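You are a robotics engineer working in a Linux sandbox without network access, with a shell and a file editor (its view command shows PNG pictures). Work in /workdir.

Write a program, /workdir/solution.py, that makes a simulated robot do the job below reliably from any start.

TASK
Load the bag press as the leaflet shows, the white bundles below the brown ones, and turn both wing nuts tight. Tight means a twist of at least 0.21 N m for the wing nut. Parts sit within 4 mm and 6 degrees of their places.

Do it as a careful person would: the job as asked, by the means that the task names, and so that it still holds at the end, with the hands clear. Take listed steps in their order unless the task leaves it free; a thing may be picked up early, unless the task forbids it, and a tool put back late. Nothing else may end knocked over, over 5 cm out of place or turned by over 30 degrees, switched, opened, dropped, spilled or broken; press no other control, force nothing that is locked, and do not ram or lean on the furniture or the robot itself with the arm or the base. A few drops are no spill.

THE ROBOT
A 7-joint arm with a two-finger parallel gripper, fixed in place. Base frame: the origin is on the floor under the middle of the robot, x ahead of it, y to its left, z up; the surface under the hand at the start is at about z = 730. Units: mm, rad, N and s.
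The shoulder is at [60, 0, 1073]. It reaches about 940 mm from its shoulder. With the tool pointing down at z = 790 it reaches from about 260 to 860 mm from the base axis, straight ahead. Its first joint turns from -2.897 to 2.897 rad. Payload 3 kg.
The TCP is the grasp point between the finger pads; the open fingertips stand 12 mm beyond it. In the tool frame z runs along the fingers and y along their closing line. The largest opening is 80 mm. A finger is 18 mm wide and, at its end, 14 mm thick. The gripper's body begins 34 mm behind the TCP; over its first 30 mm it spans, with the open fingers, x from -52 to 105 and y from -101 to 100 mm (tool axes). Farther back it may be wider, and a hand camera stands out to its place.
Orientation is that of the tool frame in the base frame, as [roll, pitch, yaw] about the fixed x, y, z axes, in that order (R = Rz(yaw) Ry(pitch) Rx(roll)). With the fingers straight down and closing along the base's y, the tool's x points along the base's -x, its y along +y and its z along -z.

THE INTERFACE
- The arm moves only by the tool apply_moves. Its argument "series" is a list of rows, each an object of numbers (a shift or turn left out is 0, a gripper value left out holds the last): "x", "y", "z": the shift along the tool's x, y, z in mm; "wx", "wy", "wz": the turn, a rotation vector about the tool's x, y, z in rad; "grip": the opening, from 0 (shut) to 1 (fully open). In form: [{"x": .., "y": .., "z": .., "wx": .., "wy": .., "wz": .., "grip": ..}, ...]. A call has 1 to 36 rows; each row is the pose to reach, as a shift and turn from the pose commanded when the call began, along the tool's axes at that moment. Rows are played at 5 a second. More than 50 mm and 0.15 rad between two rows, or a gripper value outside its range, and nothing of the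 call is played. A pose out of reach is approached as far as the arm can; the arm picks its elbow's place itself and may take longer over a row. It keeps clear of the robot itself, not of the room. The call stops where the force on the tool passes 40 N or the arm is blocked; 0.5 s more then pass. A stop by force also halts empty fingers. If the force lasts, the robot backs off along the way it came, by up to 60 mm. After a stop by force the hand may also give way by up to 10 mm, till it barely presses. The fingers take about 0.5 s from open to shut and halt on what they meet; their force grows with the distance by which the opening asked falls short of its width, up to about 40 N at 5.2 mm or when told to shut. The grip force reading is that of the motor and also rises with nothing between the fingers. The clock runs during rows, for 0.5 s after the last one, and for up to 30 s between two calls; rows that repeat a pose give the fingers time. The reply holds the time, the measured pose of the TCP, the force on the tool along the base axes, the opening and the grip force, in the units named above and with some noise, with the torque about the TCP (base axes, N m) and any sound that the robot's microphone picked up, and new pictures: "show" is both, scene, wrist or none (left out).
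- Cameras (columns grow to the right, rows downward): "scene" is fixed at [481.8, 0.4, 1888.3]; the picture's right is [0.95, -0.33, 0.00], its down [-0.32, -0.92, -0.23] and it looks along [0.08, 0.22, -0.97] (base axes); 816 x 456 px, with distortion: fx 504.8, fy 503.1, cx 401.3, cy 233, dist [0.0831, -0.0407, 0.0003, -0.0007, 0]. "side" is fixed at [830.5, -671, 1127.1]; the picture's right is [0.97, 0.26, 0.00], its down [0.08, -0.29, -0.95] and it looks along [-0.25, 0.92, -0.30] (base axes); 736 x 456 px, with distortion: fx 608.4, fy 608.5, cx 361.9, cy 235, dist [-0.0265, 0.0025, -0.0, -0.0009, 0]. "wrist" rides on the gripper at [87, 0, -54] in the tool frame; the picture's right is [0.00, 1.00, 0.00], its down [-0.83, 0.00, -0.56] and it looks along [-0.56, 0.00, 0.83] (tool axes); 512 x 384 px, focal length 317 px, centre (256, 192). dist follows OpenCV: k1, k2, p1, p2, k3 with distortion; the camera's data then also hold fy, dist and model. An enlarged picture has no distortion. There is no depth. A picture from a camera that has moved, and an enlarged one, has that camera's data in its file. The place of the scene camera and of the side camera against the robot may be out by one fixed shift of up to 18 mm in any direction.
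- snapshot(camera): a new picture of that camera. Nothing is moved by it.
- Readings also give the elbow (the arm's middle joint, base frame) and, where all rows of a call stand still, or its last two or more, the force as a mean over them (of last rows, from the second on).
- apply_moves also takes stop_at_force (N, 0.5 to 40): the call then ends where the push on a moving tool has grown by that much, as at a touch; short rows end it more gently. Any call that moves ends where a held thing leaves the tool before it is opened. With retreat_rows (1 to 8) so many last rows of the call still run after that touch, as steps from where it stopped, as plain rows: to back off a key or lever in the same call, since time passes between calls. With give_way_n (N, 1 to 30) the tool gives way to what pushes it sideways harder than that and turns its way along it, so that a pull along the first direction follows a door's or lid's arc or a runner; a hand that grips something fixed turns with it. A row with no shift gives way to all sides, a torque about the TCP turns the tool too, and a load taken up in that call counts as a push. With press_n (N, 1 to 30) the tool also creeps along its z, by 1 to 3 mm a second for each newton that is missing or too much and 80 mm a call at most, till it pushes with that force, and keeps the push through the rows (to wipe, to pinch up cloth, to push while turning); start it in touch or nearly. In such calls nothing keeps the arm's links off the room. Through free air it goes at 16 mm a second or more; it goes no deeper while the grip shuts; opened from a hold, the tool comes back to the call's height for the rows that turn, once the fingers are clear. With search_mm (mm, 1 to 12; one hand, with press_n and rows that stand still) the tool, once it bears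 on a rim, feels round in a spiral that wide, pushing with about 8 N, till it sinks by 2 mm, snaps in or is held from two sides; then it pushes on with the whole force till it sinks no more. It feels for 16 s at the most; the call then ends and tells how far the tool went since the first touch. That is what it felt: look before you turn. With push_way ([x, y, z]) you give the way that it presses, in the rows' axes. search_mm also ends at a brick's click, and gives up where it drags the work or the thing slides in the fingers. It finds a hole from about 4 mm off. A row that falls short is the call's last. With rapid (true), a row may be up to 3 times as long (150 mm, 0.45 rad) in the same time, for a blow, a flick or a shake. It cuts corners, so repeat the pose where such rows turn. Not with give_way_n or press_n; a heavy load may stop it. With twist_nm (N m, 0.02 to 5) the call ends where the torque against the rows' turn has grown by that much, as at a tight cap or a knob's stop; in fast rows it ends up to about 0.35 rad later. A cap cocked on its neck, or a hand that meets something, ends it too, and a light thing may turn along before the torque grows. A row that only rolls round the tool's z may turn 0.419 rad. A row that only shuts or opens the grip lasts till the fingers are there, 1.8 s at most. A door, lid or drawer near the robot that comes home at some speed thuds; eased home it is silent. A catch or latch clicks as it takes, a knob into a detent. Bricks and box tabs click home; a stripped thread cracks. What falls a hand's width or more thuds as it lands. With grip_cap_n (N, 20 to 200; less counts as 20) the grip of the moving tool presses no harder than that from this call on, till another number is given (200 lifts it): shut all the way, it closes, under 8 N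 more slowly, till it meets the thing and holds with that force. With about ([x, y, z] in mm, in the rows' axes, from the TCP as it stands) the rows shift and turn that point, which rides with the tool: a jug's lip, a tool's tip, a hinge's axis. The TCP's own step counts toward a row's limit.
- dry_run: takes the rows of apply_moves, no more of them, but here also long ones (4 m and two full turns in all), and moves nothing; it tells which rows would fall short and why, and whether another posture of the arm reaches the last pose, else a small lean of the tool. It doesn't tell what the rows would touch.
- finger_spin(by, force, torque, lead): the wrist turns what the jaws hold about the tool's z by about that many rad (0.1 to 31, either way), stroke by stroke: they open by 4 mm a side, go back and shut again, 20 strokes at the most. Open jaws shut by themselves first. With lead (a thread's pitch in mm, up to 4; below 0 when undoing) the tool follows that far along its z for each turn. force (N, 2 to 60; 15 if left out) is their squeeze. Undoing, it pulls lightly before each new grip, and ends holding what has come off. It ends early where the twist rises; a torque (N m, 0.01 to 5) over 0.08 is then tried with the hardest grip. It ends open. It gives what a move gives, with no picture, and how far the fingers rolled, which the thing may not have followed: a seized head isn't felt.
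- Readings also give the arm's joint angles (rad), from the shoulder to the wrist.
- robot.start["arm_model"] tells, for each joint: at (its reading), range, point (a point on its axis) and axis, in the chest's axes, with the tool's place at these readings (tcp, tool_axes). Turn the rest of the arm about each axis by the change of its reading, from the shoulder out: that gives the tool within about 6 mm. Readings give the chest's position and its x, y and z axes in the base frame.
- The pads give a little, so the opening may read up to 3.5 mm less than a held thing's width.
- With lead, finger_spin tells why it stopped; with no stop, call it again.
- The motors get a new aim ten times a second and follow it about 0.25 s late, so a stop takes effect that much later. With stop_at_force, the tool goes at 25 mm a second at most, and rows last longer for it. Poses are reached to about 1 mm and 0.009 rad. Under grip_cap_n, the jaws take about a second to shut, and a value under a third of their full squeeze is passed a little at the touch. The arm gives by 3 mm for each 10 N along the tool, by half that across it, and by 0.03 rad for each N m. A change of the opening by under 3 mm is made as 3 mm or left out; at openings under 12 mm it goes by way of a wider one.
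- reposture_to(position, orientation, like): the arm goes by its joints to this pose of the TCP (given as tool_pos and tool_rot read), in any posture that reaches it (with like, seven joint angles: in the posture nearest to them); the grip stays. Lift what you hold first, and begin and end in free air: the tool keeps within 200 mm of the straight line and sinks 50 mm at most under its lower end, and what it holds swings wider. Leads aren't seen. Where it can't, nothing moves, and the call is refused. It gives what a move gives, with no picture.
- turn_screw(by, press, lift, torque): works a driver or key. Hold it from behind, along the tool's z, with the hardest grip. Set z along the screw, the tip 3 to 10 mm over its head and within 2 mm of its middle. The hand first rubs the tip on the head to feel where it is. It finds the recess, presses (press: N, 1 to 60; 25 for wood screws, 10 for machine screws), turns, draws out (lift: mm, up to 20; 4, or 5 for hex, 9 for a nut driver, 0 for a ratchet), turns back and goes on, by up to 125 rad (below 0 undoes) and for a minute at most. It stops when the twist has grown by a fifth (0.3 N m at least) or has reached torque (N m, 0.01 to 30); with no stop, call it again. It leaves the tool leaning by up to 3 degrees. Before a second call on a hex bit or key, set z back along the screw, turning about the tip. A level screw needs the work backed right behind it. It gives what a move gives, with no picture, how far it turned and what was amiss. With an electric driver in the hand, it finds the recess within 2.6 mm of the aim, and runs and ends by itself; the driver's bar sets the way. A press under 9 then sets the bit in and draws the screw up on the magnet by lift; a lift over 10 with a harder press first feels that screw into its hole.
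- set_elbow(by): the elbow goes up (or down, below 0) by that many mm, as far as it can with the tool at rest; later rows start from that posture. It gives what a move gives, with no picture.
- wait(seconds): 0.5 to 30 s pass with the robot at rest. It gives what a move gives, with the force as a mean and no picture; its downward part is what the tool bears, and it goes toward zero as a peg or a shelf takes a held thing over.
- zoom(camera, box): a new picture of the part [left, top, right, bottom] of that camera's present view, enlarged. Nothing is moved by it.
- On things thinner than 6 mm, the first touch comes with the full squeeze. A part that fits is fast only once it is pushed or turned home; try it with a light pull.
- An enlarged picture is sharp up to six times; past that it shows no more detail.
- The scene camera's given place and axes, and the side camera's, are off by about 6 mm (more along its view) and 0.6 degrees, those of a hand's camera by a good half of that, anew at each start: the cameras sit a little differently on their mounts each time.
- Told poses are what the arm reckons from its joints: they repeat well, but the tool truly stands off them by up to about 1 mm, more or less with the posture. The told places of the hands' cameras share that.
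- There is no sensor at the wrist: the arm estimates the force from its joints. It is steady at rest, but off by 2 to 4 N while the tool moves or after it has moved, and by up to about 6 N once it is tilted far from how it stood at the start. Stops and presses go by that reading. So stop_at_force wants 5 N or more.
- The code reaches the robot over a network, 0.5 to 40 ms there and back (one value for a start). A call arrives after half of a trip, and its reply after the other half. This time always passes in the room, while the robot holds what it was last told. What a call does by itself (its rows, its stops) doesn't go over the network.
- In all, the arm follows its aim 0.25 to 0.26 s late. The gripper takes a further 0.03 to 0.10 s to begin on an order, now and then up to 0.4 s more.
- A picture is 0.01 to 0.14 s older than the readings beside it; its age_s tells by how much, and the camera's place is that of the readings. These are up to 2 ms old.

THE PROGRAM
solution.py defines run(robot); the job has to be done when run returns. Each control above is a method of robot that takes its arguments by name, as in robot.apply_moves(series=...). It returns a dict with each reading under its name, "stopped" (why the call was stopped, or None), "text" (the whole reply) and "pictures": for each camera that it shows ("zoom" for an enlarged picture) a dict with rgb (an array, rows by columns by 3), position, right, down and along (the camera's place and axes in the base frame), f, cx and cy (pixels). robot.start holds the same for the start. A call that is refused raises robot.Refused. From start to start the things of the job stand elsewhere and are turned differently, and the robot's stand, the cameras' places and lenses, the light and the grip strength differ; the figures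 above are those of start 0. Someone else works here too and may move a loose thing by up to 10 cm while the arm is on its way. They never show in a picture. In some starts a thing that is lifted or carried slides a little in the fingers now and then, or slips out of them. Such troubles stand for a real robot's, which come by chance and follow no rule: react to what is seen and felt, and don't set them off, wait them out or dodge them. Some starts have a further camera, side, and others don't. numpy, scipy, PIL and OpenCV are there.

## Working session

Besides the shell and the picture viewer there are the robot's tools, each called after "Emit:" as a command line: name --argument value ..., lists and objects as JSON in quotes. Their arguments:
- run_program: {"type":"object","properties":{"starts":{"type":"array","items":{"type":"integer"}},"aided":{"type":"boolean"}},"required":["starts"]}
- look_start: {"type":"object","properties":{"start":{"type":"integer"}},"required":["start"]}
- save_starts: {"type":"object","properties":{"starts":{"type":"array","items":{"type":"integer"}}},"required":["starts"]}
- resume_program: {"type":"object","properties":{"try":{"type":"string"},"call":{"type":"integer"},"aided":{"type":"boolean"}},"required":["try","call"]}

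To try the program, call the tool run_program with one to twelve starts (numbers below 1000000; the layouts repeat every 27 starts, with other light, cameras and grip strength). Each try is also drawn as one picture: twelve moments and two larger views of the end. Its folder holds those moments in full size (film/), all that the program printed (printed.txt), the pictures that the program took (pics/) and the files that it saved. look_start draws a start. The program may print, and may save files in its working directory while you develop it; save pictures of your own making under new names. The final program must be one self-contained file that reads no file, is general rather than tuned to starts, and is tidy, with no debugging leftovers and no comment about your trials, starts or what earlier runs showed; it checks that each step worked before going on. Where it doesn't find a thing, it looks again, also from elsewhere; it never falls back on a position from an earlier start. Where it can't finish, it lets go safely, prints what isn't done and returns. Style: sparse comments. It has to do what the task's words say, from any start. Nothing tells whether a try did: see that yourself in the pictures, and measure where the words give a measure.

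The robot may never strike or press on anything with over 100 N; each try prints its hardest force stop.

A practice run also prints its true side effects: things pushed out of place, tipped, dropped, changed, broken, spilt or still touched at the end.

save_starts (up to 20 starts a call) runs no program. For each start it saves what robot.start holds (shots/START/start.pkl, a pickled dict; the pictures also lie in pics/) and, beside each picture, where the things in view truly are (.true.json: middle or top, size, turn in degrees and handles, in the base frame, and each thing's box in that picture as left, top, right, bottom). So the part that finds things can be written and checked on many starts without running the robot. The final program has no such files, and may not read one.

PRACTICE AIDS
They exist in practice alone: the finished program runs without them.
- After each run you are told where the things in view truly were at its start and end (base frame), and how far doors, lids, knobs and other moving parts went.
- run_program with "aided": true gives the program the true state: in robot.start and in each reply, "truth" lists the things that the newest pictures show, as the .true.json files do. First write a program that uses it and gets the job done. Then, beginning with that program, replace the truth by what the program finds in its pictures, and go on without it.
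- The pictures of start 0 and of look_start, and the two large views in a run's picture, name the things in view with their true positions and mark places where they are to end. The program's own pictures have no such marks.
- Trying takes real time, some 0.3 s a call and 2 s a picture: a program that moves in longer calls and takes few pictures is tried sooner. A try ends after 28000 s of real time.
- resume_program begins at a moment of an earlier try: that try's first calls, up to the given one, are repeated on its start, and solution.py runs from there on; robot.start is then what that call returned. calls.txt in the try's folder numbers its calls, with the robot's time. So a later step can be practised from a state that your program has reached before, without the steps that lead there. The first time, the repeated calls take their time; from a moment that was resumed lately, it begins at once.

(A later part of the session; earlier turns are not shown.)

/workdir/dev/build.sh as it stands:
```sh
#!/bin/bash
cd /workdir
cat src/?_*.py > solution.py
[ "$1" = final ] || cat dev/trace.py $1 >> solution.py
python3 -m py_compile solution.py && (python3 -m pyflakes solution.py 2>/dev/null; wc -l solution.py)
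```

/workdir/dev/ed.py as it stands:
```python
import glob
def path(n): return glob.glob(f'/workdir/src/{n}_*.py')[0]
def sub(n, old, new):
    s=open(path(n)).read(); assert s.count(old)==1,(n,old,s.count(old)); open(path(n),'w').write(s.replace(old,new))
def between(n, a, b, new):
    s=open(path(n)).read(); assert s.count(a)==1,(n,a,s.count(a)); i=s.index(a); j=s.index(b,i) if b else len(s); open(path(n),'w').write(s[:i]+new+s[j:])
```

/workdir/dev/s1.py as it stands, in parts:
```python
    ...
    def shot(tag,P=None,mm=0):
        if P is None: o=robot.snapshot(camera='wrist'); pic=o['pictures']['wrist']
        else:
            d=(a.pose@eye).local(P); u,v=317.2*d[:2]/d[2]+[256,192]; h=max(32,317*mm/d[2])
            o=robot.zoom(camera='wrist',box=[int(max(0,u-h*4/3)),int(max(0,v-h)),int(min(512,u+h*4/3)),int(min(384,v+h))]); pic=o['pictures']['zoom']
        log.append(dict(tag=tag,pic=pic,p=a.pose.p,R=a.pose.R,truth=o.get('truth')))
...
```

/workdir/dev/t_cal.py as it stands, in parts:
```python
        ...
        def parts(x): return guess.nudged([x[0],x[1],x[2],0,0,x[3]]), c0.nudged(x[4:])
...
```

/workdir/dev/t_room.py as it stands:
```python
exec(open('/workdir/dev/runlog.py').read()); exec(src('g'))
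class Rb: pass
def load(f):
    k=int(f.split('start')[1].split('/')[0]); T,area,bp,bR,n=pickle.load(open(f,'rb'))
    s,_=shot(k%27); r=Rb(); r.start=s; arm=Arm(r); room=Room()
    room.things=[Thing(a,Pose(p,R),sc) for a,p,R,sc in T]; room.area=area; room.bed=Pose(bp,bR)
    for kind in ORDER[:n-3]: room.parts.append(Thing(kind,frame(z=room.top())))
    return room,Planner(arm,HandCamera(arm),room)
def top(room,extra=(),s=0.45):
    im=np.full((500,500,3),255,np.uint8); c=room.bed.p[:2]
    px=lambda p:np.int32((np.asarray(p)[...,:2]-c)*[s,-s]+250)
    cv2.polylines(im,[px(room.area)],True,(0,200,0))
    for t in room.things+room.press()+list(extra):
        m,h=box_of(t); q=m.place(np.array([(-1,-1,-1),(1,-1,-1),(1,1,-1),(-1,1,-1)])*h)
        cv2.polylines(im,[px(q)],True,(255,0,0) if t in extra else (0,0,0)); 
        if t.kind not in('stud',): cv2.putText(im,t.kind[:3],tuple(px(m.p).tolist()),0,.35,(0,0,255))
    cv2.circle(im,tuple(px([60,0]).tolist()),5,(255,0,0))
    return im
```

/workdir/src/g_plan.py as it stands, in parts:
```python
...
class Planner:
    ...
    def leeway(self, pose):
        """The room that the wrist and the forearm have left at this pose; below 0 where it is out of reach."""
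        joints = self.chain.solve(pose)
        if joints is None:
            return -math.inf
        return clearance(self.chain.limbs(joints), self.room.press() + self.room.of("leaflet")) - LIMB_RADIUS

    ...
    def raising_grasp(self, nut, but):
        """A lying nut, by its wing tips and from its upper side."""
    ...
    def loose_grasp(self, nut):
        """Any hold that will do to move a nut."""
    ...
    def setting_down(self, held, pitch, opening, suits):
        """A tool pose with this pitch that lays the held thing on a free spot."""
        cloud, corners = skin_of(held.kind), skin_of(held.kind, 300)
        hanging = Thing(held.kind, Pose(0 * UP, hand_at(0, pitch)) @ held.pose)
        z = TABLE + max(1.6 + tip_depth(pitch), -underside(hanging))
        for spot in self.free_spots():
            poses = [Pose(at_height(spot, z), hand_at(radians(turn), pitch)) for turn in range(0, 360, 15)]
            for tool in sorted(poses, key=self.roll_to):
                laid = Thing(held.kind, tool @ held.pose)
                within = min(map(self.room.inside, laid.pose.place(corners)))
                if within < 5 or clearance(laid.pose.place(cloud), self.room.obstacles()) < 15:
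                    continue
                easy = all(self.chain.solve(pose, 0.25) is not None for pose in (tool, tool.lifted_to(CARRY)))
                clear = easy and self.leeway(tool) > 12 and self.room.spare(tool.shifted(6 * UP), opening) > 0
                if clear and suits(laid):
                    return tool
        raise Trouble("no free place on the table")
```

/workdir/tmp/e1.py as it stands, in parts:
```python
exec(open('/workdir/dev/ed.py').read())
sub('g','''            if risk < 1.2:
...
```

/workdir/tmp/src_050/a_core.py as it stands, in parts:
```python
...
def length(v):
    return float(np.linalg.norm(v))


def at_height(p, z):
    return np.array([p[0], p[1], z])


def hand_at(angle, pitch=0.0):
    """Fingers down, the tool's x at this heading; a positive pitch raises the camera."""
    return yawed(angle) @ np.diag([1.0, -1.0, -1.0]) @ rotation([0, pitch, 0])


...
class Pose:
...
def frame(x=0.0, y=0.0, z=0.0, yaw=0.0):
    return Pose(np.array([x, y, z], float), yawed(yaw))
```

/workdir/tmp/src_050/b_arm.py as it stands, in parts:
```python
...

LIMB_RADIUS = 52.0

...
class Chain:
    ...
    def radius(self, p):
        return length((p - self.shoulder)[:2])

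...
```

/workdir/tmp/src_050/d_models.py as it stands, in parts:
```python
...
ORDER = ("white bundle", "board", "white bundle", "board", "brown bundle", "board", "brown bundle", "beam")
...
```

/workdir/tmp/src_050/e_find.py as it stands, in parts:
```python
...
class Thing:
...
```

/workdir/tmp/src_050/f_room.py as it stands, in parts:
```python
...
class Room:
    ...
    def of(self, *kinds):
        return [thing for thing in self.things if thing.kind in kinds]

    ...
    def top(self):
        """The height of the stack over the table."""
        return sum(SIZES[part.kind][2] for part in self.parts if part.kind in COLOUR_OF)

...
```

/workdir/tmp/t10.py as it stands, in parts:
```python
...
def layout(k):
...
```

```bash
cd /workdir; cat > tmp/t15.py <<'E'
exec(open('/workdir/tmp/t10.py').read().split("if __name__")[0])
for k in range(27):
    room,plan=layout(k)
    L=[round(plan.leeway(room.bed@frame(z=14,yaw=e)@Pose(np.array([-x,0,13.5]),hand_at(0))),0) for e in (0,pi) for x in (20,30,40)]
    room.things=room.of('leaflet','rest')
    for kind in ORDER: room.parts.append(Thing(kind,frame(z=room.top())))
    s0,T=shot(k); out=[]; seen=[]
    for t in T:
        if t['name']!='wing nut' or any(length(np.array(t['centre'])-p)<5 for p in seen): continue
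        seen.append(np.array(t['centre']))
        res=[]
        for LIMB_RADIUS in (52,58):
            n=0
            for yaw in range(0,360,45):
                R=Rotation.from_euler('ZYZ',[yaw,88,0],degrees=True).as_matrix()
                nut=Thing('nut',Pose(at_height(t['centre'],739)-13*R[:,2],R))
                n+=bool(plan.raising_grasp(nut,nut) or plan.loose_grasp(nut))
            res.append(n)
        LIMB_RADIUS=52
        out.append('r%d %s'%(plan.chain.radius(np.array(t['centre'])),res))
    print(k,L if min(L)<20 else '',*out)
E
timeout 570 python3 tmp/t15.py
```

```text
0  r636 [8, 8] r857 [8, 8]
1  r722 [8, 8] r793 [8, 8]
2  r760 [8, 8] r845 [8, 8]
3  r864 [8, 8] r862 [8, 8]
4  r780 [8, 8] r596 [8, 8]
5  r734 [8, 8] r717 [8, 8]
6  r737 [8, 8] r695 [8, 8]
7  r625 [8, 8] r524 [8, 8]
8  r630 [8, 8] r782 [8, 8]
9  r736 [8, 8] r813 [8, 8]
10  r721 [8, 8] r794 [8, 8]
11  r674 [8, 8] r870 [8, 8]
12  r655 [8, 8] r523 [8, 8]
13  r803 [8, 8] r631 [8, 8]
14  r801 [8, 8] r790 [8, 8]
15 [np.float64(37.0), np.float64(46.0), np.float64(53.0), np.float64(4.0), np.float64(-3.0), np.float64(-8.0)] r644 [8, 8] r715 [8, 8]
16  r571 [8, 8] r743 [8, 8]
17  r757 [8, 8] r812 [8, 8]
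18  r868 [8, 8] r784 [8, 8]
19  r505 [8, 8] r694 [8, 8]
20  r661 [7, 7] r702 [8, 8]
21  r826 [8, 8] r747 [8, 8]
22  r776 [8, 8] r606 [8, 8]
23  r798 [8, 8] r656 [8, 8]
24  r804 [8, 8] r798 [8, 8]
25  r826 [8, 8] r774 [8, 8]
26  r880 [8, 8] r786 [8, 8]
```

```bash
cd /workdir; cat > tmp/e.py <<'E'
exec(open('dev/ed.py').read())
sub('b','LIMB_RADIUS = 52.0','LIMB_RADIUS = 58.0')
sub('g','self.leeway(tool) > 12 and','self.leeway(tool) > 8 and')
E
python3 tmp/e.py; dev/build.sh; python3 dev/lint.py; rm -rf tmp/src_051; cp -r src tmp/src_051; grep -l Traceback runs/0[345]*/log.txt; grep -h 'Stopped at' runs/04[1567]*/printed.txt runs/050*/printed.txt | cut -c1-110
```

```text
2388 solution.py
unused {'__matmul__', 'run', '_'}
undefined set()
blank runs []
Stopped at finding the press: the studs aren't to be seen. Not done: finding the press, layer 1 (white bundle)
Stopped at wing nut 2: no nut is to be found within reach. Not done: wing nut 2, tightening the wing nuts.
Stopped at wing nut 2: no nut is to be found within reach. Not done: wing nut 2, tightening the wing nuts.
Stopped at layer 8 (beam): the brown bundle has been shifted. Not done: layer 8 (beam), washer 1, washer 2, wi
Stopped at layer 8 (beam): there is no room to get at the beam. Not done: layer 8 (beam), washer 1, washer 2, 
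Stopped at wing nut 2: no nut is to be found within reach. Not done: wing nut 2, tightening the wing nuts.
Stopped at layer 1 (white bundle): the fingers found nothing to press on. Not done: layer 1 (white bundle), la
Stopped at layer 1 (white bundle): the white bundle isn't where it was. Not done: layer 1 (white bundle), laye
Stopped at washer 2: no washer is to be found within reach. Not done: washer 2, wing nut 1, wing nut 2, tighte
Stopped at wing nut 2: no nut is to be found within reach. Not done: wing nut 2, tightening the wing nuts.
```

Emit:
run_program --starts '[1082,1083,1084,1085,1087,1088,1090,1093,1095,1099,1100,1107]'

```text
start 1082: the program ran to its end; ended at 1270 s after 831 calls; force stops 0; side effects: none; picture: runs/051_start1082/film.png
truly, at the start (base frame, mm): press bed middle [459.0, 467.0, 801.0], turned -43.0 degrees; white bag bundle middle [134.0, 604.0, 738.0], turned 39.0 degrees; press board middle [597.0, 320.0, 735.0], turned 39.0 degrees; white bag bundle middle [333.0, 388.0, 738.0], turned -41.0 degrees; press board middle [637.0, 232.0, 735.0], turned 43.0 degrees; brown bag bundle middle [243.0, 579.0, 738.0], turned 54.0 degrees; press board middle [780.0, 109.0, 735.0], turned -107.0 degrees; brown bag bundle middle [26.0, 708.0, 738.0], turned -172.0 degrees; press beam middle [515.0, 577.0, 741.0], turned -51.0 degrees; washer middle [306.0, 725.0, 748.0], turned -43.0 degrees; washer middle [346.0, 688.0, 748.0], turned -43.0 degrees; wing nut middle [154.0, 756.0, 739.0], turned 161.0 degrees; wing nut middle [413.0, 768.0, 739.0], turned -152.0 degrees
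truly, at the end (base frame, mm): press bed middle [459.0, 467.0, 801.0], turned -43.0 degrees; white bag bundle middle [461.0, 468.0, 776.0], turned -43.0 degrees; press board middle [459.0, 468.0, 815.0], turned 137.0 degrees; white bag bundle middle [459.0, 466.0, 751.0], turned -43.0 degrees; press board middle [459.0, 468.0, 764.0], turned 137.0 degrees; brown bag bundle middle [460.0, 468.0, 802.0], turned -44.0 degrees; press board middle [461.0, 467.0, 789.0], turned -43.0 degrees; brown bag bundle middle [459.0, 468.0, 828.0], turned 137.0 degrees; press beam middle [460.0, 467.0, 846.0], turned -43.0 degrees; washer middle [381.0, 541.0, 859.0], turned -59.0 degrees; washer middle [538.0, 393.0, 859.0], turned -86.0 degrees; wing nut middle [380.0, 541.0, 874.0], turned 53.0 degrees; wing nut middle [538.0, 393.0, 874.0], turned 81.0 degrees
calls 831 troubles: check the white bundle isn't where it was | hold_over the washer slipped out | hold_over the washer slipped out

start 1083: the program ran to its end; ended at 1839 s after 820 calls; force stops 0; side effects: bp bundle2 on the floor; picture: runs/051_start1083/film.png
truly, at the start (base frame, mm): press bed middle [405.0, 423.0, 801.0], turned -41.0 degrees; white bag bundle middle [168.0, 577.0, 738.0], turned 48.0 degrees; press board middle [632.0, 364.0, 735.0], turned 46.0 degrees; white bag bundle middle [289.0, 379.0, 738.0], turned 131.0 degrees; press board middle [637.0, 245.0, 735.0], turned 50.0 degrees; brown bag bundle middle [252.0, 550.0, 738.0], turned 45.0 degrees; press board middle [747.0, 60.0, 735.0], turned -7.0 degrees; brown bag bundle middle [76.0, 757.0, 738.0], turned 119.0 degrees; press beam middle [531.0, 551.0, 741.0], turned 148.0 degrees; washer middle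 [320.0, 686.0, 748.0], turned -48.0 degrees; washer middle [356.0, 645.0, 748.0], turned -48.0 degrees; wing nut middle [455.0, 769.0, 739.0], turned 169.0 degrees; wing nut middle [383.0, 800.0, 739.0], turned -84.0 degrees
truly, at the end (base frame, mm): press bed middle [405.0, 423.0, 801.0], turned -41.0 degrees; white bag bundle middle [405.0, 423.0, 778.0], turned -40.0 degrees; press board middle [405.0, 423.0, 765.0], turned 138.0 degrees; white bag bundle middle [406.0, 422.0, 752.0], turned 138.0 degrees; press board middle [407.0, 423.0, 817.0], turned 138.0 degrees; brown bag bundle middle [178.0, 270.0, 8.0], turned -99.0 degrees; press board middle [405.0, 422.0, 791.0], turned -41.0 degrees; brown bag bundle middle [404.0, 424.0, 804.0], turned 139.0 degrees; press beam middle [531.0, 551.0, 741.0], turned 148.0 degrees; washer middle [320.0, 686.0, 748.0], turned -48.0 degrees; washer middle [356.0, 645.0, 748.0], turned -48.0 degrees; wing nut middle [455.0, 769.0, 739.0], turned 169.0 degrees; wing nut middle [383.0, 800.0, 739.0], turned -84.0 degrees
Stopped at layer 7 (brown bundle): no brown bundle is to be found. Not done: layer 7 (brown bundle), layer 8 (beam), washer 1, washer 2, wing nut 1, wing nut 2, tightening the wing nuts.
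calls 820 troubles: check the board isn't where it was | hold_over row 8: the held thing left the tool | lay_slab no brown bundle is to be found | lay_slab no brown bundle is to be found | lay_slab no brown bundle is to be found

start 1084: the program ran to its end; ended at 1334 s after 942 calls; force stops 0; side effects: none; picture: runs/051_start1084/film.png
truly, at the start (base frame, mm): press bed middle [371.0, 371.0, 801.0], turned -45.0 degrees; white bag bundle middle [96.0, 529.0, 738.0], turned 51.0 degrees; press board middle [464.0, 191.0, 735.0], turned 45.0 degrees; white bag bundle middle [326.0, 237.0, 738.0], turned -79.0 degrees; press board middle [595.0, 179.0, 735.0], turned 40.0 degrees; brown bag bundle middle [184.0, 453.0, 738.0], turned 48.0 degrees; press board middle [638.0, 69.0, 735.0], turned -135.0 degrees; brown bag bundle middle [-49.0, 607.0, 738.0], turned -24.0 degrees; press beam middle [446.0, 575.0, 741.0], turned 128.0 degrees; washer middle [209.0, 631.0, 748.0], turned -49.0 degrees; washer middle [245.0, 589.0, 748.0], turned -49.0 degrees; wing nut middle [294.0, 745.0, 739.0], turned -12.0 degrees; wing nut middle [374.0, 507.0, 739.0], turned 158.0 degrees; washer rest middle [196.0, 646.0, 738.0], turned -49.0 degrees
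truly, at the end (base frame, mm): press bed middle [372.0, 371.0, 801.0], turned -45.0 degrees; white bag bundle middle [371.0, 372.0, 776.0], turned -45.0 degrees; press board middle [372.0, 371.0, 764.0], turned -44.0 degrees; white bag bundle middle [371.0, 372.0, 752.0], turned -45.0 degrees; press board middle [373.0, 372.0, 789.0], turned 135.0 degrees; brown bag bundle middle [372.0, 372.0, 802.0], turned -45.0 degrees; press board middle [372.0, 371.0, 815.0], turned -45.0 degrees; brown bag bundle middle [372.0, 372.0, 827.0], turned -45.0 degrees; press beam middle [372.0, 372.0, 846.0], turned 135.0 degrees; washer middle [295.0, 448.0, 859.0], turned -65.0 degrees; washer middle [449.0, 294.0, 859.0], turned -80.0 degrees; wing nut middle [448.0, 295.0, 874.0], turned -123.0 degrees; wing nut middle [295.0, 447.0, 874.0], turned 51.0 degrees
calls 942 troubles: hold_over the nut slipped out | stand_nut no nut is to be found within reach | stand_nut no nut is to be found within reach

start 1085: the program ran to its end; ended at 1358 s after 898 calls; force stops 0; side effects: none; picture: runs/051_start1085/film.png
truly, at the start (base frame, mm): press bed middle [490.0, 360.0, 801.0], turned -66.0 degrees; white bag bundle middle [185.0, 488.0, 738.0], turned 40.0 degrees; press board middle [611.0, 177.0, 735.0], turned 47.0 degrees; white bag bundle middle [390.0, 244.0, 738.0], turned 132.0 degrees; press board middle [659.0, 110.0, 735.0], turned 46.0 degrees; brown bag bundle middle [255.0, 416.0, 738.0], turned 52.0 degrees; press board middle [807.0, 45.0, 735.0], turned 78.0 degrees; brown bag bundle middle [100.0, 591.0, 738.0], turned 100.0 degrees; press beam middle [691.0, 383.0, 741.0], turned 136.0 degrees; washer middle [346.0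, 587.0, 748.0], turned -52.0 degrees; washer middle [381.0, 544.0, 748.0], turned -52.0 degrees; wing nut middle [509.0, 582.0, 739.0], turned -142.0 degrees; wing nut middle [569.0, 506.0, 739.0], turned 125.0 degrees
truly, at the end (base frame, mm): press bed middle [490.0, 360.0, 801.0], turned -66.0 degrees; white bag bundle middle [490.0, 360.0, 776.0], turned -66.0 degrees; press board middle [491.0, 361.0, 815.0], turned 114.0 degrees; white bag bundle middle [492.0, 361.0, 751.0], turned 114.0 degrees; press board middle [490.0, 361.0, 764.0], turned 114.0 degrees; brown bag bundle middle [491.0, 361.0, 802.0], turned 114.0 degrees; press board middle [492.0, 359.0, 789.0], turned 114.0 degrees; brown bag bundle middle [490.0, 360.0, 828.0], turned 114.0 degrees; press beam middle [490.0, 361.0, 846.0], turned 114.0 degrees; washer middle [446.0, 460.0, 859.0], turned -67.0 degrees; washer middle [535.0, 261.0, 859.0], turned -82.0 degrees; wing nut middle [534.0, 261.0, 874.0], turned 80.0 degrees; wing nut middle [447.0, 459.0, 874.0], turned 55.0 degrees
calls 898 troubles: lay_slab the board doesn't go down | check the board isn't where it was | hold_over the board slipped out | hold_over the beam slipped out

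start 1087: the program ran to its end; ended at 1160 s after 748 calls; force stops 0; side effects: none; picture: runs/051_start1087/film.png
truly, at the start (base frame, mm): press bed middle [543.0, -52.0, 801.0], turned -83.0 degrees; white bag bundle middle [459.0, 240.0, 738.0], turned 1.0 degrees; press board middle [511.0, -251.0, 735.0], turned 2.0 degrees; white bag bundle middle [403.0, -46.0, 738.0], turned 96.0 degrees; press board middle [486.0, -334.0, 735.0], turned 1.0 degrees; brown bag bundle middle [486.0, 163.0, 738.0], turned -3.0 degrees; press board middle [602.0, -463.0, 735.0], turned 174.0 degrees; brown bag bundle middle [428.0, 320.0, 738.0], turned 4.0 degrees; press beam middle [665.0, -13.0, 741.0], turned 87.0 degrees; washer middle [637.0, 238.0, 748.0], turned -95.0 degrees; washer middle [632.0, 183.0, 748.0], turned -95.0 degrees; wing nut middle [548.0, 391.0, 739.0], turned -92.0 degrees; wing nut middle [389.0, 408.0, 739.0], turned 41.0 degrees
truly, at the end (base frame, mm): press bed middle [542.0, -52.0, 801.0], turned -83.0 degrees; white bag bundle middle [543.0, -52.0, 776.0], turned -82.0 degrees; press board middle [543.0, -52.0, 815.0], turned 97.0 degrees; white bag bundle middle [543.0, -53.0, 751.0], turned 98.0 degrees; press board middle [543.0, -52.0, 763.0], turned 97.0 degrees; brown bag bundle middle [543.0, -51.0, 828.0], turned -83.0 degrees; press board middle [544.0, -52.0, 789.0], turned -83.0 degrees; brown bag bundle middle [544.0, -52.0, 802.0], turned -83.0 degrees; press beam middle [544.0, -52.0, 847.0], turned 97.0 degrees; washer middle [557.0, -160.0, 859.0], turned -141.0 degrees; washer middle [530.0, 55.0, 859.0], turned -111.0 degrees; wing nut middle [556.0, -160.0, 874.0], turned -169.0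 degrees; wing nut middle [529.0, 55.0, 874.0], turned 21.0 degrees
calls 748 troubles:

start 1088: the program ran to its end; ended at 1009 s after 679 calls; force stops 0; side effects: none; picture: runs/051_start1088/film.png
truly, at the start (base frame, mm): press bed middle [402.0, 346.0, 801.0], turned -53.0 degrees; white bag bundle middle [137.0, 477.0, 738.0], turned 57.0 degrees; press board middle [529.0, 165.0, 735.0], turned 41.0 degrees; white bag bundle middle [292.0, 284.0, 738.0], turned -36.0 degrees; press board middle [686.0, 162.0, 735.0], turned 45.0 degrees; brown bag bundle middle [215.0, 428.0, 738.0], turned 46.0 degrees; press board middle [682.0, 33.0, 735.0], turned 53.0 degrees; brown bag bundle middle [62.0, 680.0, 738.0], turned -86.0 degrees; press beam middle [527.0, 454.0, 741.0], turned -34.0 degrees; washer middle [272.0, 583.0, 748.0], turned -45.0 degrees; washer middle [311.0, 545.0, 748.0], turned -45.0 degrees; wing nut middle [382.0, 543.0, 739.0], turned 132.0 degrees; wing nut middle [342.0, 729.0, 739.0], turned -107.0 degrees; washer rest middle [258.0, 598.0, 738.0], turned -45.0 degrees
truly, at the end (base frame, mm): press bed middle [403.0, 346.0, 801.0], turned -53.0 degrees; white bag bundle middle [404.0, 347.0, 776.0], turned -53.0 degrees; press board middle [403.0, 346.0, 764.0], turned 127.0 degrees; white bag bundle middle [403.0, 345.0, 751.0], turned -53.0 degrees; press board middle [404.0, 346.0, 815.0], turned 127.0 degrees; brown bag bundle middle [404.0, 347.0, 802.0], turned -54.0 degrees; press board middle [404.0, 346.0, 789.0], turned 127.0 degrees; brown bag bundle middle [403.0, 346.0, 828.0], turned 127.0 degrees; press beam middle [404.0, 346.0, 846.0], turned -53.0 degrees; washer middle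 [338.0, 433.0, 859.0], turned -61.0 degrees; washer middle [468.0, 260.0, 859.0], turned -77.0 degrees; wing nut middle [338.0, 432.0, 874.0], turned 127.0 degrees; wing nut middle [467.0, 259.0, 874.0], turned -99.0 degrees
calls 679 troubles:

start 1090: the program ran to its end; ended at 1054 s after 706 calls; force stops 0; side effects: none; picture: runs/051_start1090/film.png
truly, at the start (base frame, mm): press bed middle [488.0, 410.0, 801.0], turned -49.0 degrees; white bag bundle middle [269.0, 600.0, 738.0], turned 44.0 degrees; press board middle [659.0, 289.0, 735.0], turned 42.0 degrees; white bag bundle middle [375.0, 355.0, 738.0], turned 136.0 degrees; press board middle [675.0, 194.0, 735.0], turned 45.0 degrees; brown bag bundle middle [257.0, 478.0, 738.0], turned 47.0 degrees; press board middle [769.0, 23.0, 735.0], turned -77.0 degrees; brown bag bundle middle [98.0, 640.0, 738.0], turned -95.0 degrees; press beam middle [567.0, 496.0, 741.0], turned -47.0 degrees; washer middle [401.0, 690.0, 748.0], turned -51.0 degrees; washer middle [435.0, 647.0, 748.0], turned -51.0 degrees; wing nut middle [232.0, 701.0, 739.0], turned 175.0 degrees; wing nut middle [581.0, 600.0, 739.0], turned 67.0 degrees
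truly, at the end (base frame, mm): press bed middle [488.0, 410.0, 801.0], turned -49.0 degrees; white bag bundle middle [488.0, 410.0, 776.0], turned -49.0 degrees; press board middle [488.0, 411.0, 789.0], turned 131.0 degrees; white bag bundle middle [488.0, 410.0, 751.0], turned 131.0 degrees; press board middle [487.0, 410.0, 764.0], turned 131.0 degrees; brown bag bundle middle [488.0, 411.0, 802.0], turned -50.0 degrees; press board middle [488.0, 411.0, 815.0], turned -49.0 degrees; brown bag bundle middle [488.0, 411.0, 827.0], turned 131.0 degrees; press beam middle [488.0, 411.0, 846.0], turned -49.0 degrees; washer middle [417.0, 492.0, 859.0], turned -67.0 degrees; washer middle [559.0, 329.0, 859.0], turned -82.0 degrees; wing nut middle [417.0, 491.0, 874.0], turned 56.0 degrees; wing nut middle [559.0, 328.0, 874.0], turned -35.0 degrees
calls 706 troubles:

start 1093: the program ran to its end; ended at 1484 s after 933 calls; force stops 0; side effects: none; picture: runs/051_start1093/film.png
truly, at the start (base frame, mm): press bed middle [402.0, 498.0, 801.0], turned -40.0 degrees; white bag bundle middle [135.0, 611.0, 738.0], turned 47.0 degrees; press board middle [558.0, 340.0, 735.0], turned 40.0 degrees; white bag bundle middle [357.0, 371.0, 738.0], turned 133.0 degrees; press board middle [603.0, 259.0, 735.0], turned 45.0 degrees; brown bag bundle middle [193.0, 552.0, 738.0], turned 49.0 degrees; press board middle [808.0, 234.0, 735.0], turned -94.0 degrees; brown bag bundle middle [-10.0, 771.0, 738.0], turned 0.0 degrees; press beam middle [522.0, 583.0, 741.0], turned -61.0 degrees; washer middle [272.0, 725.0, 748.0], turned -45.0 degrees; washer middle [311.0, 686.0, 748.0], turned -45.0 degrees; wing nut middle [383.0, 736.0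, 739.0], turned -138.0 degrees; wing nut middle [38.0, 631.0, 739.0], turned 109.0 degrees
truly, at the end (base frame, mm): press bed middle [402.0, 498.0, 801.0], turned -40.0 degrees; white bag bundle middle [402.0, 500.0, 776.0], turned -41.0 degrees; press board middle [403.0, 499.0, 789.0], turned 140.0 degrees; white bag bundle middle [403.0, 498.0, 751.0], turned 140.0 degrees; press board middle [402.0, 498.0, 764.0], turned 140.0 degrees; brown bag bundle middle [401.0, 499.0, 802.0], turned -40.0 degrees; press board middle [402.0, 499.0, 815.0], turned -40.0 degrees; brown bag bundle middle [404.0, 499.0, 827.0], turned -41.0 degrees; press beam middle [403.0, 499.0, 846.0], turned -40.0 degrees; washer middle [320.0, 569.0, 859.0], turned -60.0 degrees; washer middle [485.0, 428.0, 859.0], turned -76.0 degrees; wing nut middle [484.0, 428.0, 874.0], turned -22.0 degrees; wing nut middle [320.0, 568.0, 874.0], turned 63.0 degrees
calls 933 troubles: stand_nut the nut won't stand

start 1095: the program ran to its end; ended at 1210 s after 809 calls; force stops 1, the hardest at 40 N; side effects: none; picture: runs/051_start1095/film.png
truly, at the start (base frame, mm): press bed middle [309.0, 385.0, 801.0], turned -136.0 degrees; white bag bundle middle [149.0, 473.0, 738.0], turned 41.0 degrees; press board middle [600.0, 257.0, 735.0], turned 57.0 degrees; white bag bundle middle [378.0, 177.0, 738.0], turned -71.0 degrees; press board middle [653.0, 114.0, 735.0], turned 28.0 degrees; brown bag bundle middle [215.0, 428.0, 738.0], turned 46.0 degrees; press board middle [732.0, 19.0, 735.0], turned 40.0 degrees; brown bag bundle middle [48.0, 570.0, 738.0], turned -23.0 degrees; press beam middle [363.0, 662.0, 741.0], turned 132.0 degrees;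 washer middle [258.0, 587.0, 748.0], turned -43.0 degrees; washer middle [298.0, 550.0, 748.0], turned -43.0 degrees; wing nut middle [154.0, 637.0, 739.0], turned -86.0 degrees; wing nut middle [97.0, 714.0, 739.0], turned -74.0 degrees
truly, at the end (base frame, mm): press bed middle [309.0, 385.0, 801.0], turned -136.0 degrees; white bag bundle middle [308.0, 385.0, 778.0], turned 44.0 degrees; press board middle [309.0, 385.0, 765.0], turned 45.0 degrees; white bag bundle middle [310.0, 385.0, 752.0], turned 45.0 degrees; press board middle [309.0, 385.0, 791.0], turned 44.0 degrees; brown bag bundle middle [310.0, 386.0, 830.0], turned 45.0 degrees; press board middle [309.0, 385.0, 817.0], turned 44.0 degrees; brown bag bundle middle [309.0, 385.0, 804.0], turned -136.0 degrees; press beam middle [309.0, 385.0, 849.0], turned 44.0 degrees; washer middle [231.0, 310.0, 862.0], turned -59.0 degrees; washer middle [344.0, 505.0, 732.0], turned -91.0 degrees; wing nut middle [154.0, 637.0, 739.0], turned -86.0 degrees; wing nut middle [97.0, 714.0, 739.0], turned -74.0 degrees
Stopped at washer 2: no washer is to be found within reach. Not done: washer 2, wing nut 1, wing nut 2, tightening the wing nuts.
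calls 809 troubles: hold_over row 5: the held thing left the tool | check the board isn't where it was | hold_over the beam slipped out | hold_over row 4: the held thing left the tool | put_washer no washer is to be found within reach | put_washer no washer is to be found within reach | put_washer no washer is to be found within reach

start 1099: the program ran to its end; ended at 1170 s after 790 calls; force stops 0; side effects: none; picture: runs/051_start1099/film.png
truly, at the start (base frame, mm): press bed middle [426.0, 294.0, 801.0], turned -30.0 degrees; white bag bundle middle [167.0, 477.0, 738.0], turned 40.0 degrees; press board middle [602.0, 190.0, 735.0], turned 51.0 degrees; white bag bundle middle [311.0, 209.0, 738.0], turned -54.0 degrees; press board middle [683.0, 117.0, 735.0], turned 42.0 degrees; brown bag bundle middle [224.0, 391.0, 738.0], turned 62.0 degrees; press board middle [700.0, -17.0, 735.0], turned -145.0 degrees; brown bag bundle middle [107.0, 610.0, 738.0], turned -40.0 degrees; press beam middle [520.0, 423.0, 741.0], turned 119.0 degrees; washer middle [299.0, 562.0, 748.0], turned -50.0 degrees; washer middle [334.0, 520.0, 748.0], turned -50.0 degrees; wing nut middle [48.0, 506.0, 739.0], turned 148.0 degrees; wing nut middle [406.0, 603.0, 739.0], turned 77.0 degrees; washer rest middle [286.0, 578.0, 738.0], turned -50.0 degrees; leaflet middle [611.0, 634.0, 863.0], turned -42.0 degrees
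truly, at the end (base frame, mm): press bed middle [426.0, 294.0, 801.0], turned -30.0 degrees; white bag bundle middle [428.0, 294.0, 776.0], turned -31.0 degrees; press board middle [426.0, 296.0, 815.0], turned 150.0 degrees; white bag bundle middle [426.0, 295.0, 751.0], turned -31.0 degrees; press board middle [426.0, 295.0, 763.0], turned 150.0 degrees; brown bag bundle middle [427.0, 294.0, 828.0], turned -31.0 degrees; press board middle [427.0, 294.0, 789.0], turned -31.0 degrees; brown bag bundle middle [426.0, 295.0, 802.0], turned -31.0 degrees; press beam middle [427.0, 295.0, 847.0], turned 150.0 degrees; washer middle [333.0, 350.0, 859.0], turned -66.0 degrees; washer middle [520.0, 240.0, 859.0], turned -81.0 degrees; wing nut middle [333.0, 349.0, 874.0], turned 74.0 degrees; wing nut middle [519.0, 240.0, 874.0], turned 97.0 degrees
calls 790 troubles: check the white bundle isn't where it was

start 1100: the program ran to its end; ended at 1065 s after 731 calls; force stops 0; side effects: none; picture: runs/051_start1100/film.png
truly, at the start (base frame, mm): press bed middle [414.0, 337.0, 801.0], turned -40.0 degrees; white bag bundle middle [158.0, 487.0, 738.0], turned 41.0 degrees; press board middle [549.0, 192.0, 735.0], turned 38.0 degrees; white bag bundle middle [338.0, 220.0, 738.0], turned -52.0 degrees; press board middle [632.0, 147.0, 735.0], turned 45.0 degrees; brown bag bundle middle [209.0, 417.0, 738.0], turned 51.0 degrees; press board middle [730.0, 109.0, 735.0], turned -142.0 degrees; brown bag bundle middle [56.0, 622.0, 738.0], turned 141.0 degrees; press beam middle [576.0, 440.0, 741.0], turned -46.0 degrees; washer middle [272.0, 585.0, 748.0], turned -39.0 degrees; washer middle [314.0, 550.0, 748.0], turned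 -39.0 degrees; wing nut middle [240.0, 637.0, 747.0], turned 31.0 degrees; wing nut middle [364.0, 633.0, 739.0], turned 7.0 degrees; washer rest middle [256.0, 597.0, 738.0], turned -39.0 degrees; leaflet middle [617.0, 684.0, 863.0], turned -45.0 degrees
truly, at the end (base frame, mm): press bed middle [413.0, 336.0, 801.0], turned -40.0 degrees; white bag bundle middle [413.0, 337.0, 776.0], turned -40.0 degrees; press board middle [414.0, 337.0, 815.0], turned 140.0 degrees; white bag bundle middle [412.0, 336.0, 751.0], turned -40.0 degrees; press board middle [412.0, 337.0, 764.0], turned 141.0 degrees; brown bag bundle middle [413.0, 337.0, 802.0], turned -39.0 degrees; press board middle [412.0, 337.0, 789.0], turned -40.0 degrees; brown bag bundle middle [413.0, 337.0, 828.0], turned 140.0 degrees; press beam middle [414.0, 337.0, 846.0], turned -40.0 degrees; washer middle [497.0, 267.0, 859.0], turned -69.0 degrees; washer middle [330.0, 406.0, 859.0], turned -54.0 degrees; wing nut middle [496.0, 267.0, 874.0], turned 101.0 degrees; wing nut middle [330.0, 405.0, 874.0], turned 126.0 degrees
calls 731 troubles: drag the fingers found nothing to press on

start 1107: the program ran to its end; ended at 1079 s after 714 calls; force stops 0; side effects: none; picture: runs/051_start1107/film.png
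truly, at the start (base frame, mm): press bed middle [448.0, 343.0, 801.0], turned -42.0 degrees; white bag bundle middle [210.0, 414.0, 738.0], turned -60.0 degrees; press board middle [599.0, 179.0, 735.0], turned 45.0 degrees; white bag bundle middle [403.0, 207.0, 738.0], turned 147.0 degrees; press board middle [676.0, 137.0, 735.0], turned 46.0 degrees; brown bag bundle middle [490.0, 693.0, 738.0], turned 166.0 degrees; press board middle [841.0, 8.0, 735.0], turned -173.0 degrees; brown bag bundle middle [120.0, 546.0, 738.0], turned 57.0 degrees; press beam middle [679.0, 422.0, 741.0], turned -56.0 degrees; washer middle [316.0, 605.0, 748.0], turned -40.0 degrees; washer middle [359.0, 570.0, 748.0], turned -40.0 degrees; wing nut middle [453.0, 500.0, 739.0], turned 19.0 degrees; wing nut middle [375.0, 798.0, 739.0], turned 161.0 degrees
truly, at the end (base frame, mm): press bed middle [448.0, 343.0, 801.0], turned -41.0 degrees; white bag bundle middle [448.0, 344.0, 776.0], turned -41.0 degrees; press board middle [448.0, 344.0, 764.0], turned 139.0 degrees; white bag bundle middle [449.0, 343.0, 751.0], turned 139.0 degrees; press board middle [448.0, 344.0, 789.0], turned 138.0 degrees; brown bag bundle middle [448.0, 344.0, 828.0], turned 138.0 degrees; press board middle [449.0, 344.0, 815.0], turned 139.0 degrees; brown bag bundle middle [447.0, 344.0, 802.0], turned -42.0 degrees; press beam middle [450.0, 343.0, 846.0], turned -41.0 degrees; washer middle [367.0, 415.0, 859.0], turned -55.0 degrees; washer middle [529.0, 272.0, 859.0], turned -65.0 degrees; wing nut middle [367.0, 415.0, 874.0], turned 123.0 degrees; wing nut middle [529.0, 272.0, 874.0], turned 99.0 degrees
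calls 714 troubles:
```

```bash
cd /workdir && ls && ls runs | tail -30 && wc -l src/* && cat dev/lg && cat dev/build.sh
```

```text
__pycache__
dev
pics
runs
shots
solution.py
src
start0
tmp
049_start1000
049_start1003
049_start1020
049_start1023
049_start1042
049_start1052
050_start1080
050_start1081
050_start1086
050_start1089
050_start1091
050_start1092
050_start1094
050_start1096
050_start1097
050_start1098
050_start1105
050_start1106
051_start1082
051_start1083
051_start1084
051_start1085
051_start1087
051_start1088
051_start1090
051_start1093
051_start1095
051_start1099
051_start1100
051_start1107
   112 src/a_core.py
   202 src/b_arm.py
   202 src/c_view.py
   111 src/d_models.py
   251 src/e_find.py
   161 src/f_room.py
   309 src/g_plan.py
   105 src/h_hand.py
   413 src/i_eyes.py
   391 src/j_job.py
  2257 total
#!/bin/bash
# lg RUN_START [pattern]
f=$(ls -d /workdir/runs/$1*/log.txt | head -1)
grep -v -e '^ *pic #' -e 'key joints' -e 'key mean' -e 'key stops so' -e 'reposture #' $f | sed 's/^ *//; s/ -> None//; s#/0.0/0.0>#>#g' | grep -E "${2:-.}" | cut -c1-${3:-170}
#!/bin/bash
cd /workdir
cat src/?_*.py > solution.py
[ "$1" = final ] || cat dev/trace.py $1 >> solution.py
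python3 -m py_compile solution.py && (python3 -m pyflakes solution.py 2>/dev/null; wc -l solution.py)
```

```bash
cd /workdir && cat src/a_core.py src/b_arm.py
```

```text
"""Loads the bag press and tightens its two wing nuts. Units: mm, rad, N."""
import heapq
import math
from contextlib import suppress
from dataclasses import dataclass
from functools import cache, partial
from itertools import cycle, islice, product, takewhile
from math import pi, radians

import cv2
import numpy as np
from scipy.optimize import least_squares
from scipy.spatial.transform import Rotation

UP = np.array([0.0, 0.0, 1.0])


class Trouble(Exception):
    """A step didn't work."""


class Missing(Trouble):
    """A full search found nothing."""


# ---------------------------------------------------------------- geometry

def rotation(vector):
    return cv2.Rodrigues(np.asarray(vector, float))[0]


def turn_between(a, b):
    """The turn from orientation a to b, as a vector in base axes."""
    return Rotation.from_matrix(b @ a.T).as_rotvec()


def yawed(angle):
    return rotation([0, 0, angle])


def way(angle):
    return np.array([math.cos(angle), math.sin(angle), 0.0])


def heading(v):
    return math.atan2(v[1], v[0])


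def wrap(angle, period=2 * pi):
    return (angle + period / 2) % period - period / 2


def length(v):
    return float(np.linalg.norm(v))


def at_height(p, z):
    return np.array([p[0], p[1], z])


def hand_at(angle, pitch=0.0):
    """Fingers down, the tool's x at this heading; a positive pitch raises the camera."""
    return yawed(angle) @ np.diag([1.0, -1.0, -1.0]) @ rotation([0, pitch, 0])


@dataclass
class Pose:
    p: np.ndarray
    R: np.ndarray

    def __matmul__(self, other):
        return Pose(self.p + self.R @ other.p, self.R @ other.R)

    def inverse(self):
        return Pose(-self.R.T @ self.p, self.R.T)

    def place(self, points):
        return np.asarray(points, float) @ self.R.T + self.p

    def local(self, points):
        return (np.asarray(points, float) - self.p) @ self.R

    def shifted(self, by):
        return Pose(self.p + by, self.R)

    def lifted_to(self, z):
        return Pose(at_height(self.p, z), self.R)

    def nudged(self, step):
        """Shifted and turned along its own axes."""
        return self @ Pose(np.asarray(step[:3], float), rotation(step[3:]))

    def toward(self, other, part):
        return Pose(self.p + part * (other.p - self.p), rotation(part * turn_between(self.R, other.R)) @ self.R)

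    def apart(self, other):
        return length(other.p - self.p), length(turn_between(self.R, other.R))

    def steps_to(self, other, step):
        off, askew = self.apart(other)
        n = max(1, math.ceil(off / step), math.ceil(askew / 0.13))
        return [self.toward(other, i / n) for i in range(1, n + 1)]

    @property
    def yaw(self):
        return heading(self.R[:, 0])


def frame(x=0.0, y=0.0, z=0.0, yaw=0.0):
    return Pose(np.array([x, y, z], float), yawed(yaw))


# ---------------------------------------------------------------- the arm

LIMB_RADIUS = 58.0


def tool_pose(reading):
    return Pose(np.array(reading["tool_pos"], float), Rotation.from_euler("xyz", reading["tool_rot"]).as_matrix())


class Chain:
    """The arm's kinematics, with the elbow kept upright."""

    def __init__(self, start):
        model = start["arm_model"]
        chest = Pose(np.array(start["chest position"], float), np.array(start["chest axes"], float).T)
        self.zero = np.array(model["at"])
        self.low, self.high = np.array(model["range"]).T
        self.points = chest.place(model["point"])
        self.axes = np.array(model["axis"]) @ chest.R.T
        self.axes /= np.linalg.norm(self.axes, axis=1, keepdims=True)
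        self.tool = Pose(chest.place(model["tcp"]), chest.R @ np.array(model["tool_axes"]).T)
        self.shoulder, elbow, wrist = self.points[[0, 3, 5]]
        self.span = length(elbow - self.shoulder) + length(wrist - elbow)
        self.wrist = self.tool.local(wrist)

    def azimuth(self, p):
        return heading(p - self.shoulder)

    def radius(self, p):
        return length((p - self.shoulder)[:2])

    def polar(self, azimuth, radius, z):
        return at_height(self.shoulder + radius * way(azimuth), z)

    def forward(self, q):
        R, t = np.eye(3), np.zeros(3)
        points, axes = np.empty((7, 3)), np.empty((7, 3))
        for i, angle in enumerate(q - self.zero):
            points[i], axes[i] = R @ self.points[i] + t, R @ self.axes[i]
            R = R @ rotation(self.axes[i] * angle)
            t = points[i] - R @ self.points[i]
        return Pose(t, R) @ self.tool, points, axes

    def limbs(self, q):
        """The middles of balls of LIMB_RADIUS that make up the wrist and the forearm."""
        _, points, axes = self.forward(q)
        offsets = np.array([(0, -15), (0, 35), (0, 80), (-70, 70), (-140, 45), (-210, 0)])
        return np.vstack([points[5] + offsets @ axes[4:6], (points[5] + points[6]) / 2])

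    def roll_of(self, pose):
        """Roughly the last joint's angle at this pose."""
        z = pose.R[:, 2]
        upright = rotation(np.cross(z, -UP) * math.acos(min(1, -z[2])) / max(length(z[:2]), 1e-9)) @ pose.R
        middle = (self.low[6] + self.high[6]) / 2
        return middle + wrap(pi - heading(upright[:, 0]) + self.azimuth(pose.p) - middle)

    def slack(self, pose):
        """How much farther the arm could stretch."""
        shoulder = pose.local(self.shoulder)
        return self.span - math.hypot(length(shoulder[:2]) - length(self.wrist[:2]), shoulder[2] - self.wrist[2])

    def solve(self, pose, margin=0.1):
        """Joint angles for the pose, or None where a joint would be nearer than margin to its stop."""
        if self.slack(pose) < 0:
            return None
        q = np.array([self.azimuth(pose.p), 0.6, 0, 1.6, 0, 0.9, self.roll_of(pose)])
        free = [0, 1, 3, 4, 5, 6]
        for _ in range(40):
            tool, points, axes = self.forward(q)
            error = np.r_[(pose.p - tool.p) / 300, turn_between(tool.R, pose.R)]
            if length(error) < 2e-3:
                inside = np.all(q > self.low + margin) and np.all(q < self.high - margin)
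                return q if inside and abs(q[4]) < 1.4 else None
            J = np.c_[np.cross(axes, tool.p - points) / 300, axes][free].T
            step = np.linalg.solve(J.T @ J + 1e-3 * np.eye(6), J.T @ error)
            q[free] += step * min(1, 0.5 / length(step))
            q[3] = max(q[3], 0.4)
        return None


class Arm:
    def __init__(self, robot):
        self.robot = robot
        self.chain = Chain(robot.start)
        self.note(robot.start)
        self.aim = self.pose

    def note(self, reply):
        self.reply = reply
        self.pose = tool_pose(reply)
        self.joints = np.array(reply["joint angles"])
        self.opening = reply["opening"]
        return reply

    def rows(self, poses):
        names = ("x", "y", "z", "wx", "wy", "wz")
        steps = [np.r_[pose.p - self.aim.p, turn_between(self.aim.R, pose.R)].reshape(2, 3) @ self.aim.R
                 for pose in poses]
        return [dict(zip(names, step.ravel().tolist())) for step in steps]

    def play(self, poses, opening=None, **options):
        """Goes through the poses; tells whether it came to the last one."""
        for first in range(0, len(poses), 18):
            part = poses[first:first + 18]
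            rows = self.rows(part)
            if opening is not None:
                rows[0]["grip"] = opening / 80
            self.note(self.robot.apply_moves(series=rows, **options))
            off, askew = self.pose.apart(part[-1])
            if self.reply["stopped"] or off > 6 or askew > 0.06:
                self.aim = self.pose
                return False
            self.aim = part[-1] if options else part[-1].toward(self.pose, 0.4)
        return True

    def line(self, goal, step=40, **options):
        return self.play(self.aim.steps_to(goal, step) + [goal], **options)

    def move(self, goal, **options):
        if not self.line(goal, **options):
            raise Trouble(self.reply["stopped"] or "the arm fell short")

    def settle(self, goal):
        """Works off what is left of the way after a move."""
        self.move(goal)
        for _ in range(4):
            off, askew = self.pose.apart(goal)
            if off < 0.5 and askew < 0.004:
                return
            self.aim = self.pose.toward(self.aim, 0.3)
            self.play([goal] * 2)

    def lower(self, z, force, gentle=10):
        """Goes straight down to z, slowly for the last mm; tells whether it got there without a touch."""
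        goal = self.aim.lifted_to(z)
        near = goal.lifted_to(min(z + gentle, self.aim.p[2]))
        poses = self.aim.steps_to(near, 20) + near.steps_to(goal, 2) + [goal]
        reached = self.play(poses, stop_at_force=force)
        self.aim = goal.lifted_to(self.aim.p[2])
        return reached

    def ease_off(self):
        """Takes the load off the hand after a touch from above."""
        self.play([self.aim.lifted_to(self.pose.p[2] + 0.5)] * 2)

    def roll(self, angle, sink, step, **options):
        """Turns about the tool's z and sinks along it; tells whether nothing stopped it."""
        n = math.ceil(abs(angle) / step)
        rows = [{"wz": angle * i / n, "z": sink * i / n} for i in range(1, n + 1)]
        self.note(self.robot.apply_moves(series=rows, **options))
        as_planned = not self.reply["stopped"] and "press_n" not in options
        self.aim = self.aim.nudged([0, 0, sink, 0, 0, angle]) if as_planned else self.pose
        return not self.reply["stopped"]

    def grip(self, opening, **options):
        self.note(self.robot.apply_moves(series=[{"grip": opening / 80}] * 2, **options))
        return self.opening

    def travel(self, path, opening=None):
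        """Follows a long path, and brings the elbow back upright where it drifts."""
        n = math.ceil((len(path) + 1) / math.ceil((len(path) + 1) / 14))
        path = path + path[-1:]
        for first in range(0, len(path), n):
            part = path[first:first + n]
            self.play(part, opening)
            if self.reply["stopped"]:
                raise Trouble(self.reply["stopped"])
            joints = self.chain.solve(part[-1], 0.02)
            if joints is not None and np.abs(joints - self.joints).max() > (0.3 if first + n < len(path) else 0.12):
                self.reposture(part[-1], joints)
        off, askew = self.pose.apart(path[-1])
        if off > 6 or askew > 0.06:
            raise Trouble("the arm fell short")

    def reposture(self, pose, joints):
        angles = Rotation.from_matrix(pose.R).as_euler("xyz")
        try:
            self.note(self.robot.reposture_to(position=pose.p.tolist(), orientation=angles.tolist(),
                                              like=joints.tolist()))
        except self.robot.Refused:
            return
        self.aim = self.pose

    def sweep(self, start, goal):
        """Poses on an arc round the shoulder, rolling the way that the last joint allows."""
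        chain = self.chain
        ends = []
        for pose in (start, goal):
            azimuth, roll = chain.azimuth(pose.p), chain.roll_of(pose)
            lean = turn_between(hand_at(pi - roll), yawed(-azimuth) @ pose.R)
            ends.append(np.r_[azimuth, chain.radius(pose.p), pose.p[2], roll, lean])

        def pose_at(s):
            azimuth, radius, z, roll, *lean = ends[0] + s * (ends[1] - ends[0])
            return Pose(chain.polar(azimuth, radius, z), yawed(azimuth) @ rotation(lean) @ hand_at(pi - roll))

        probes = [pose_at(s) for s in np.linspace(0, 1, 13)]
        gaps = np.array([a.apart(b) for a, b in zip(probes, probes[1:])])
        n = max(1, math.ceil(12 * (gaps / [42, 0.135]).max()))
        return [pose_at(i / n) for i in range(1, n + 1)]
```

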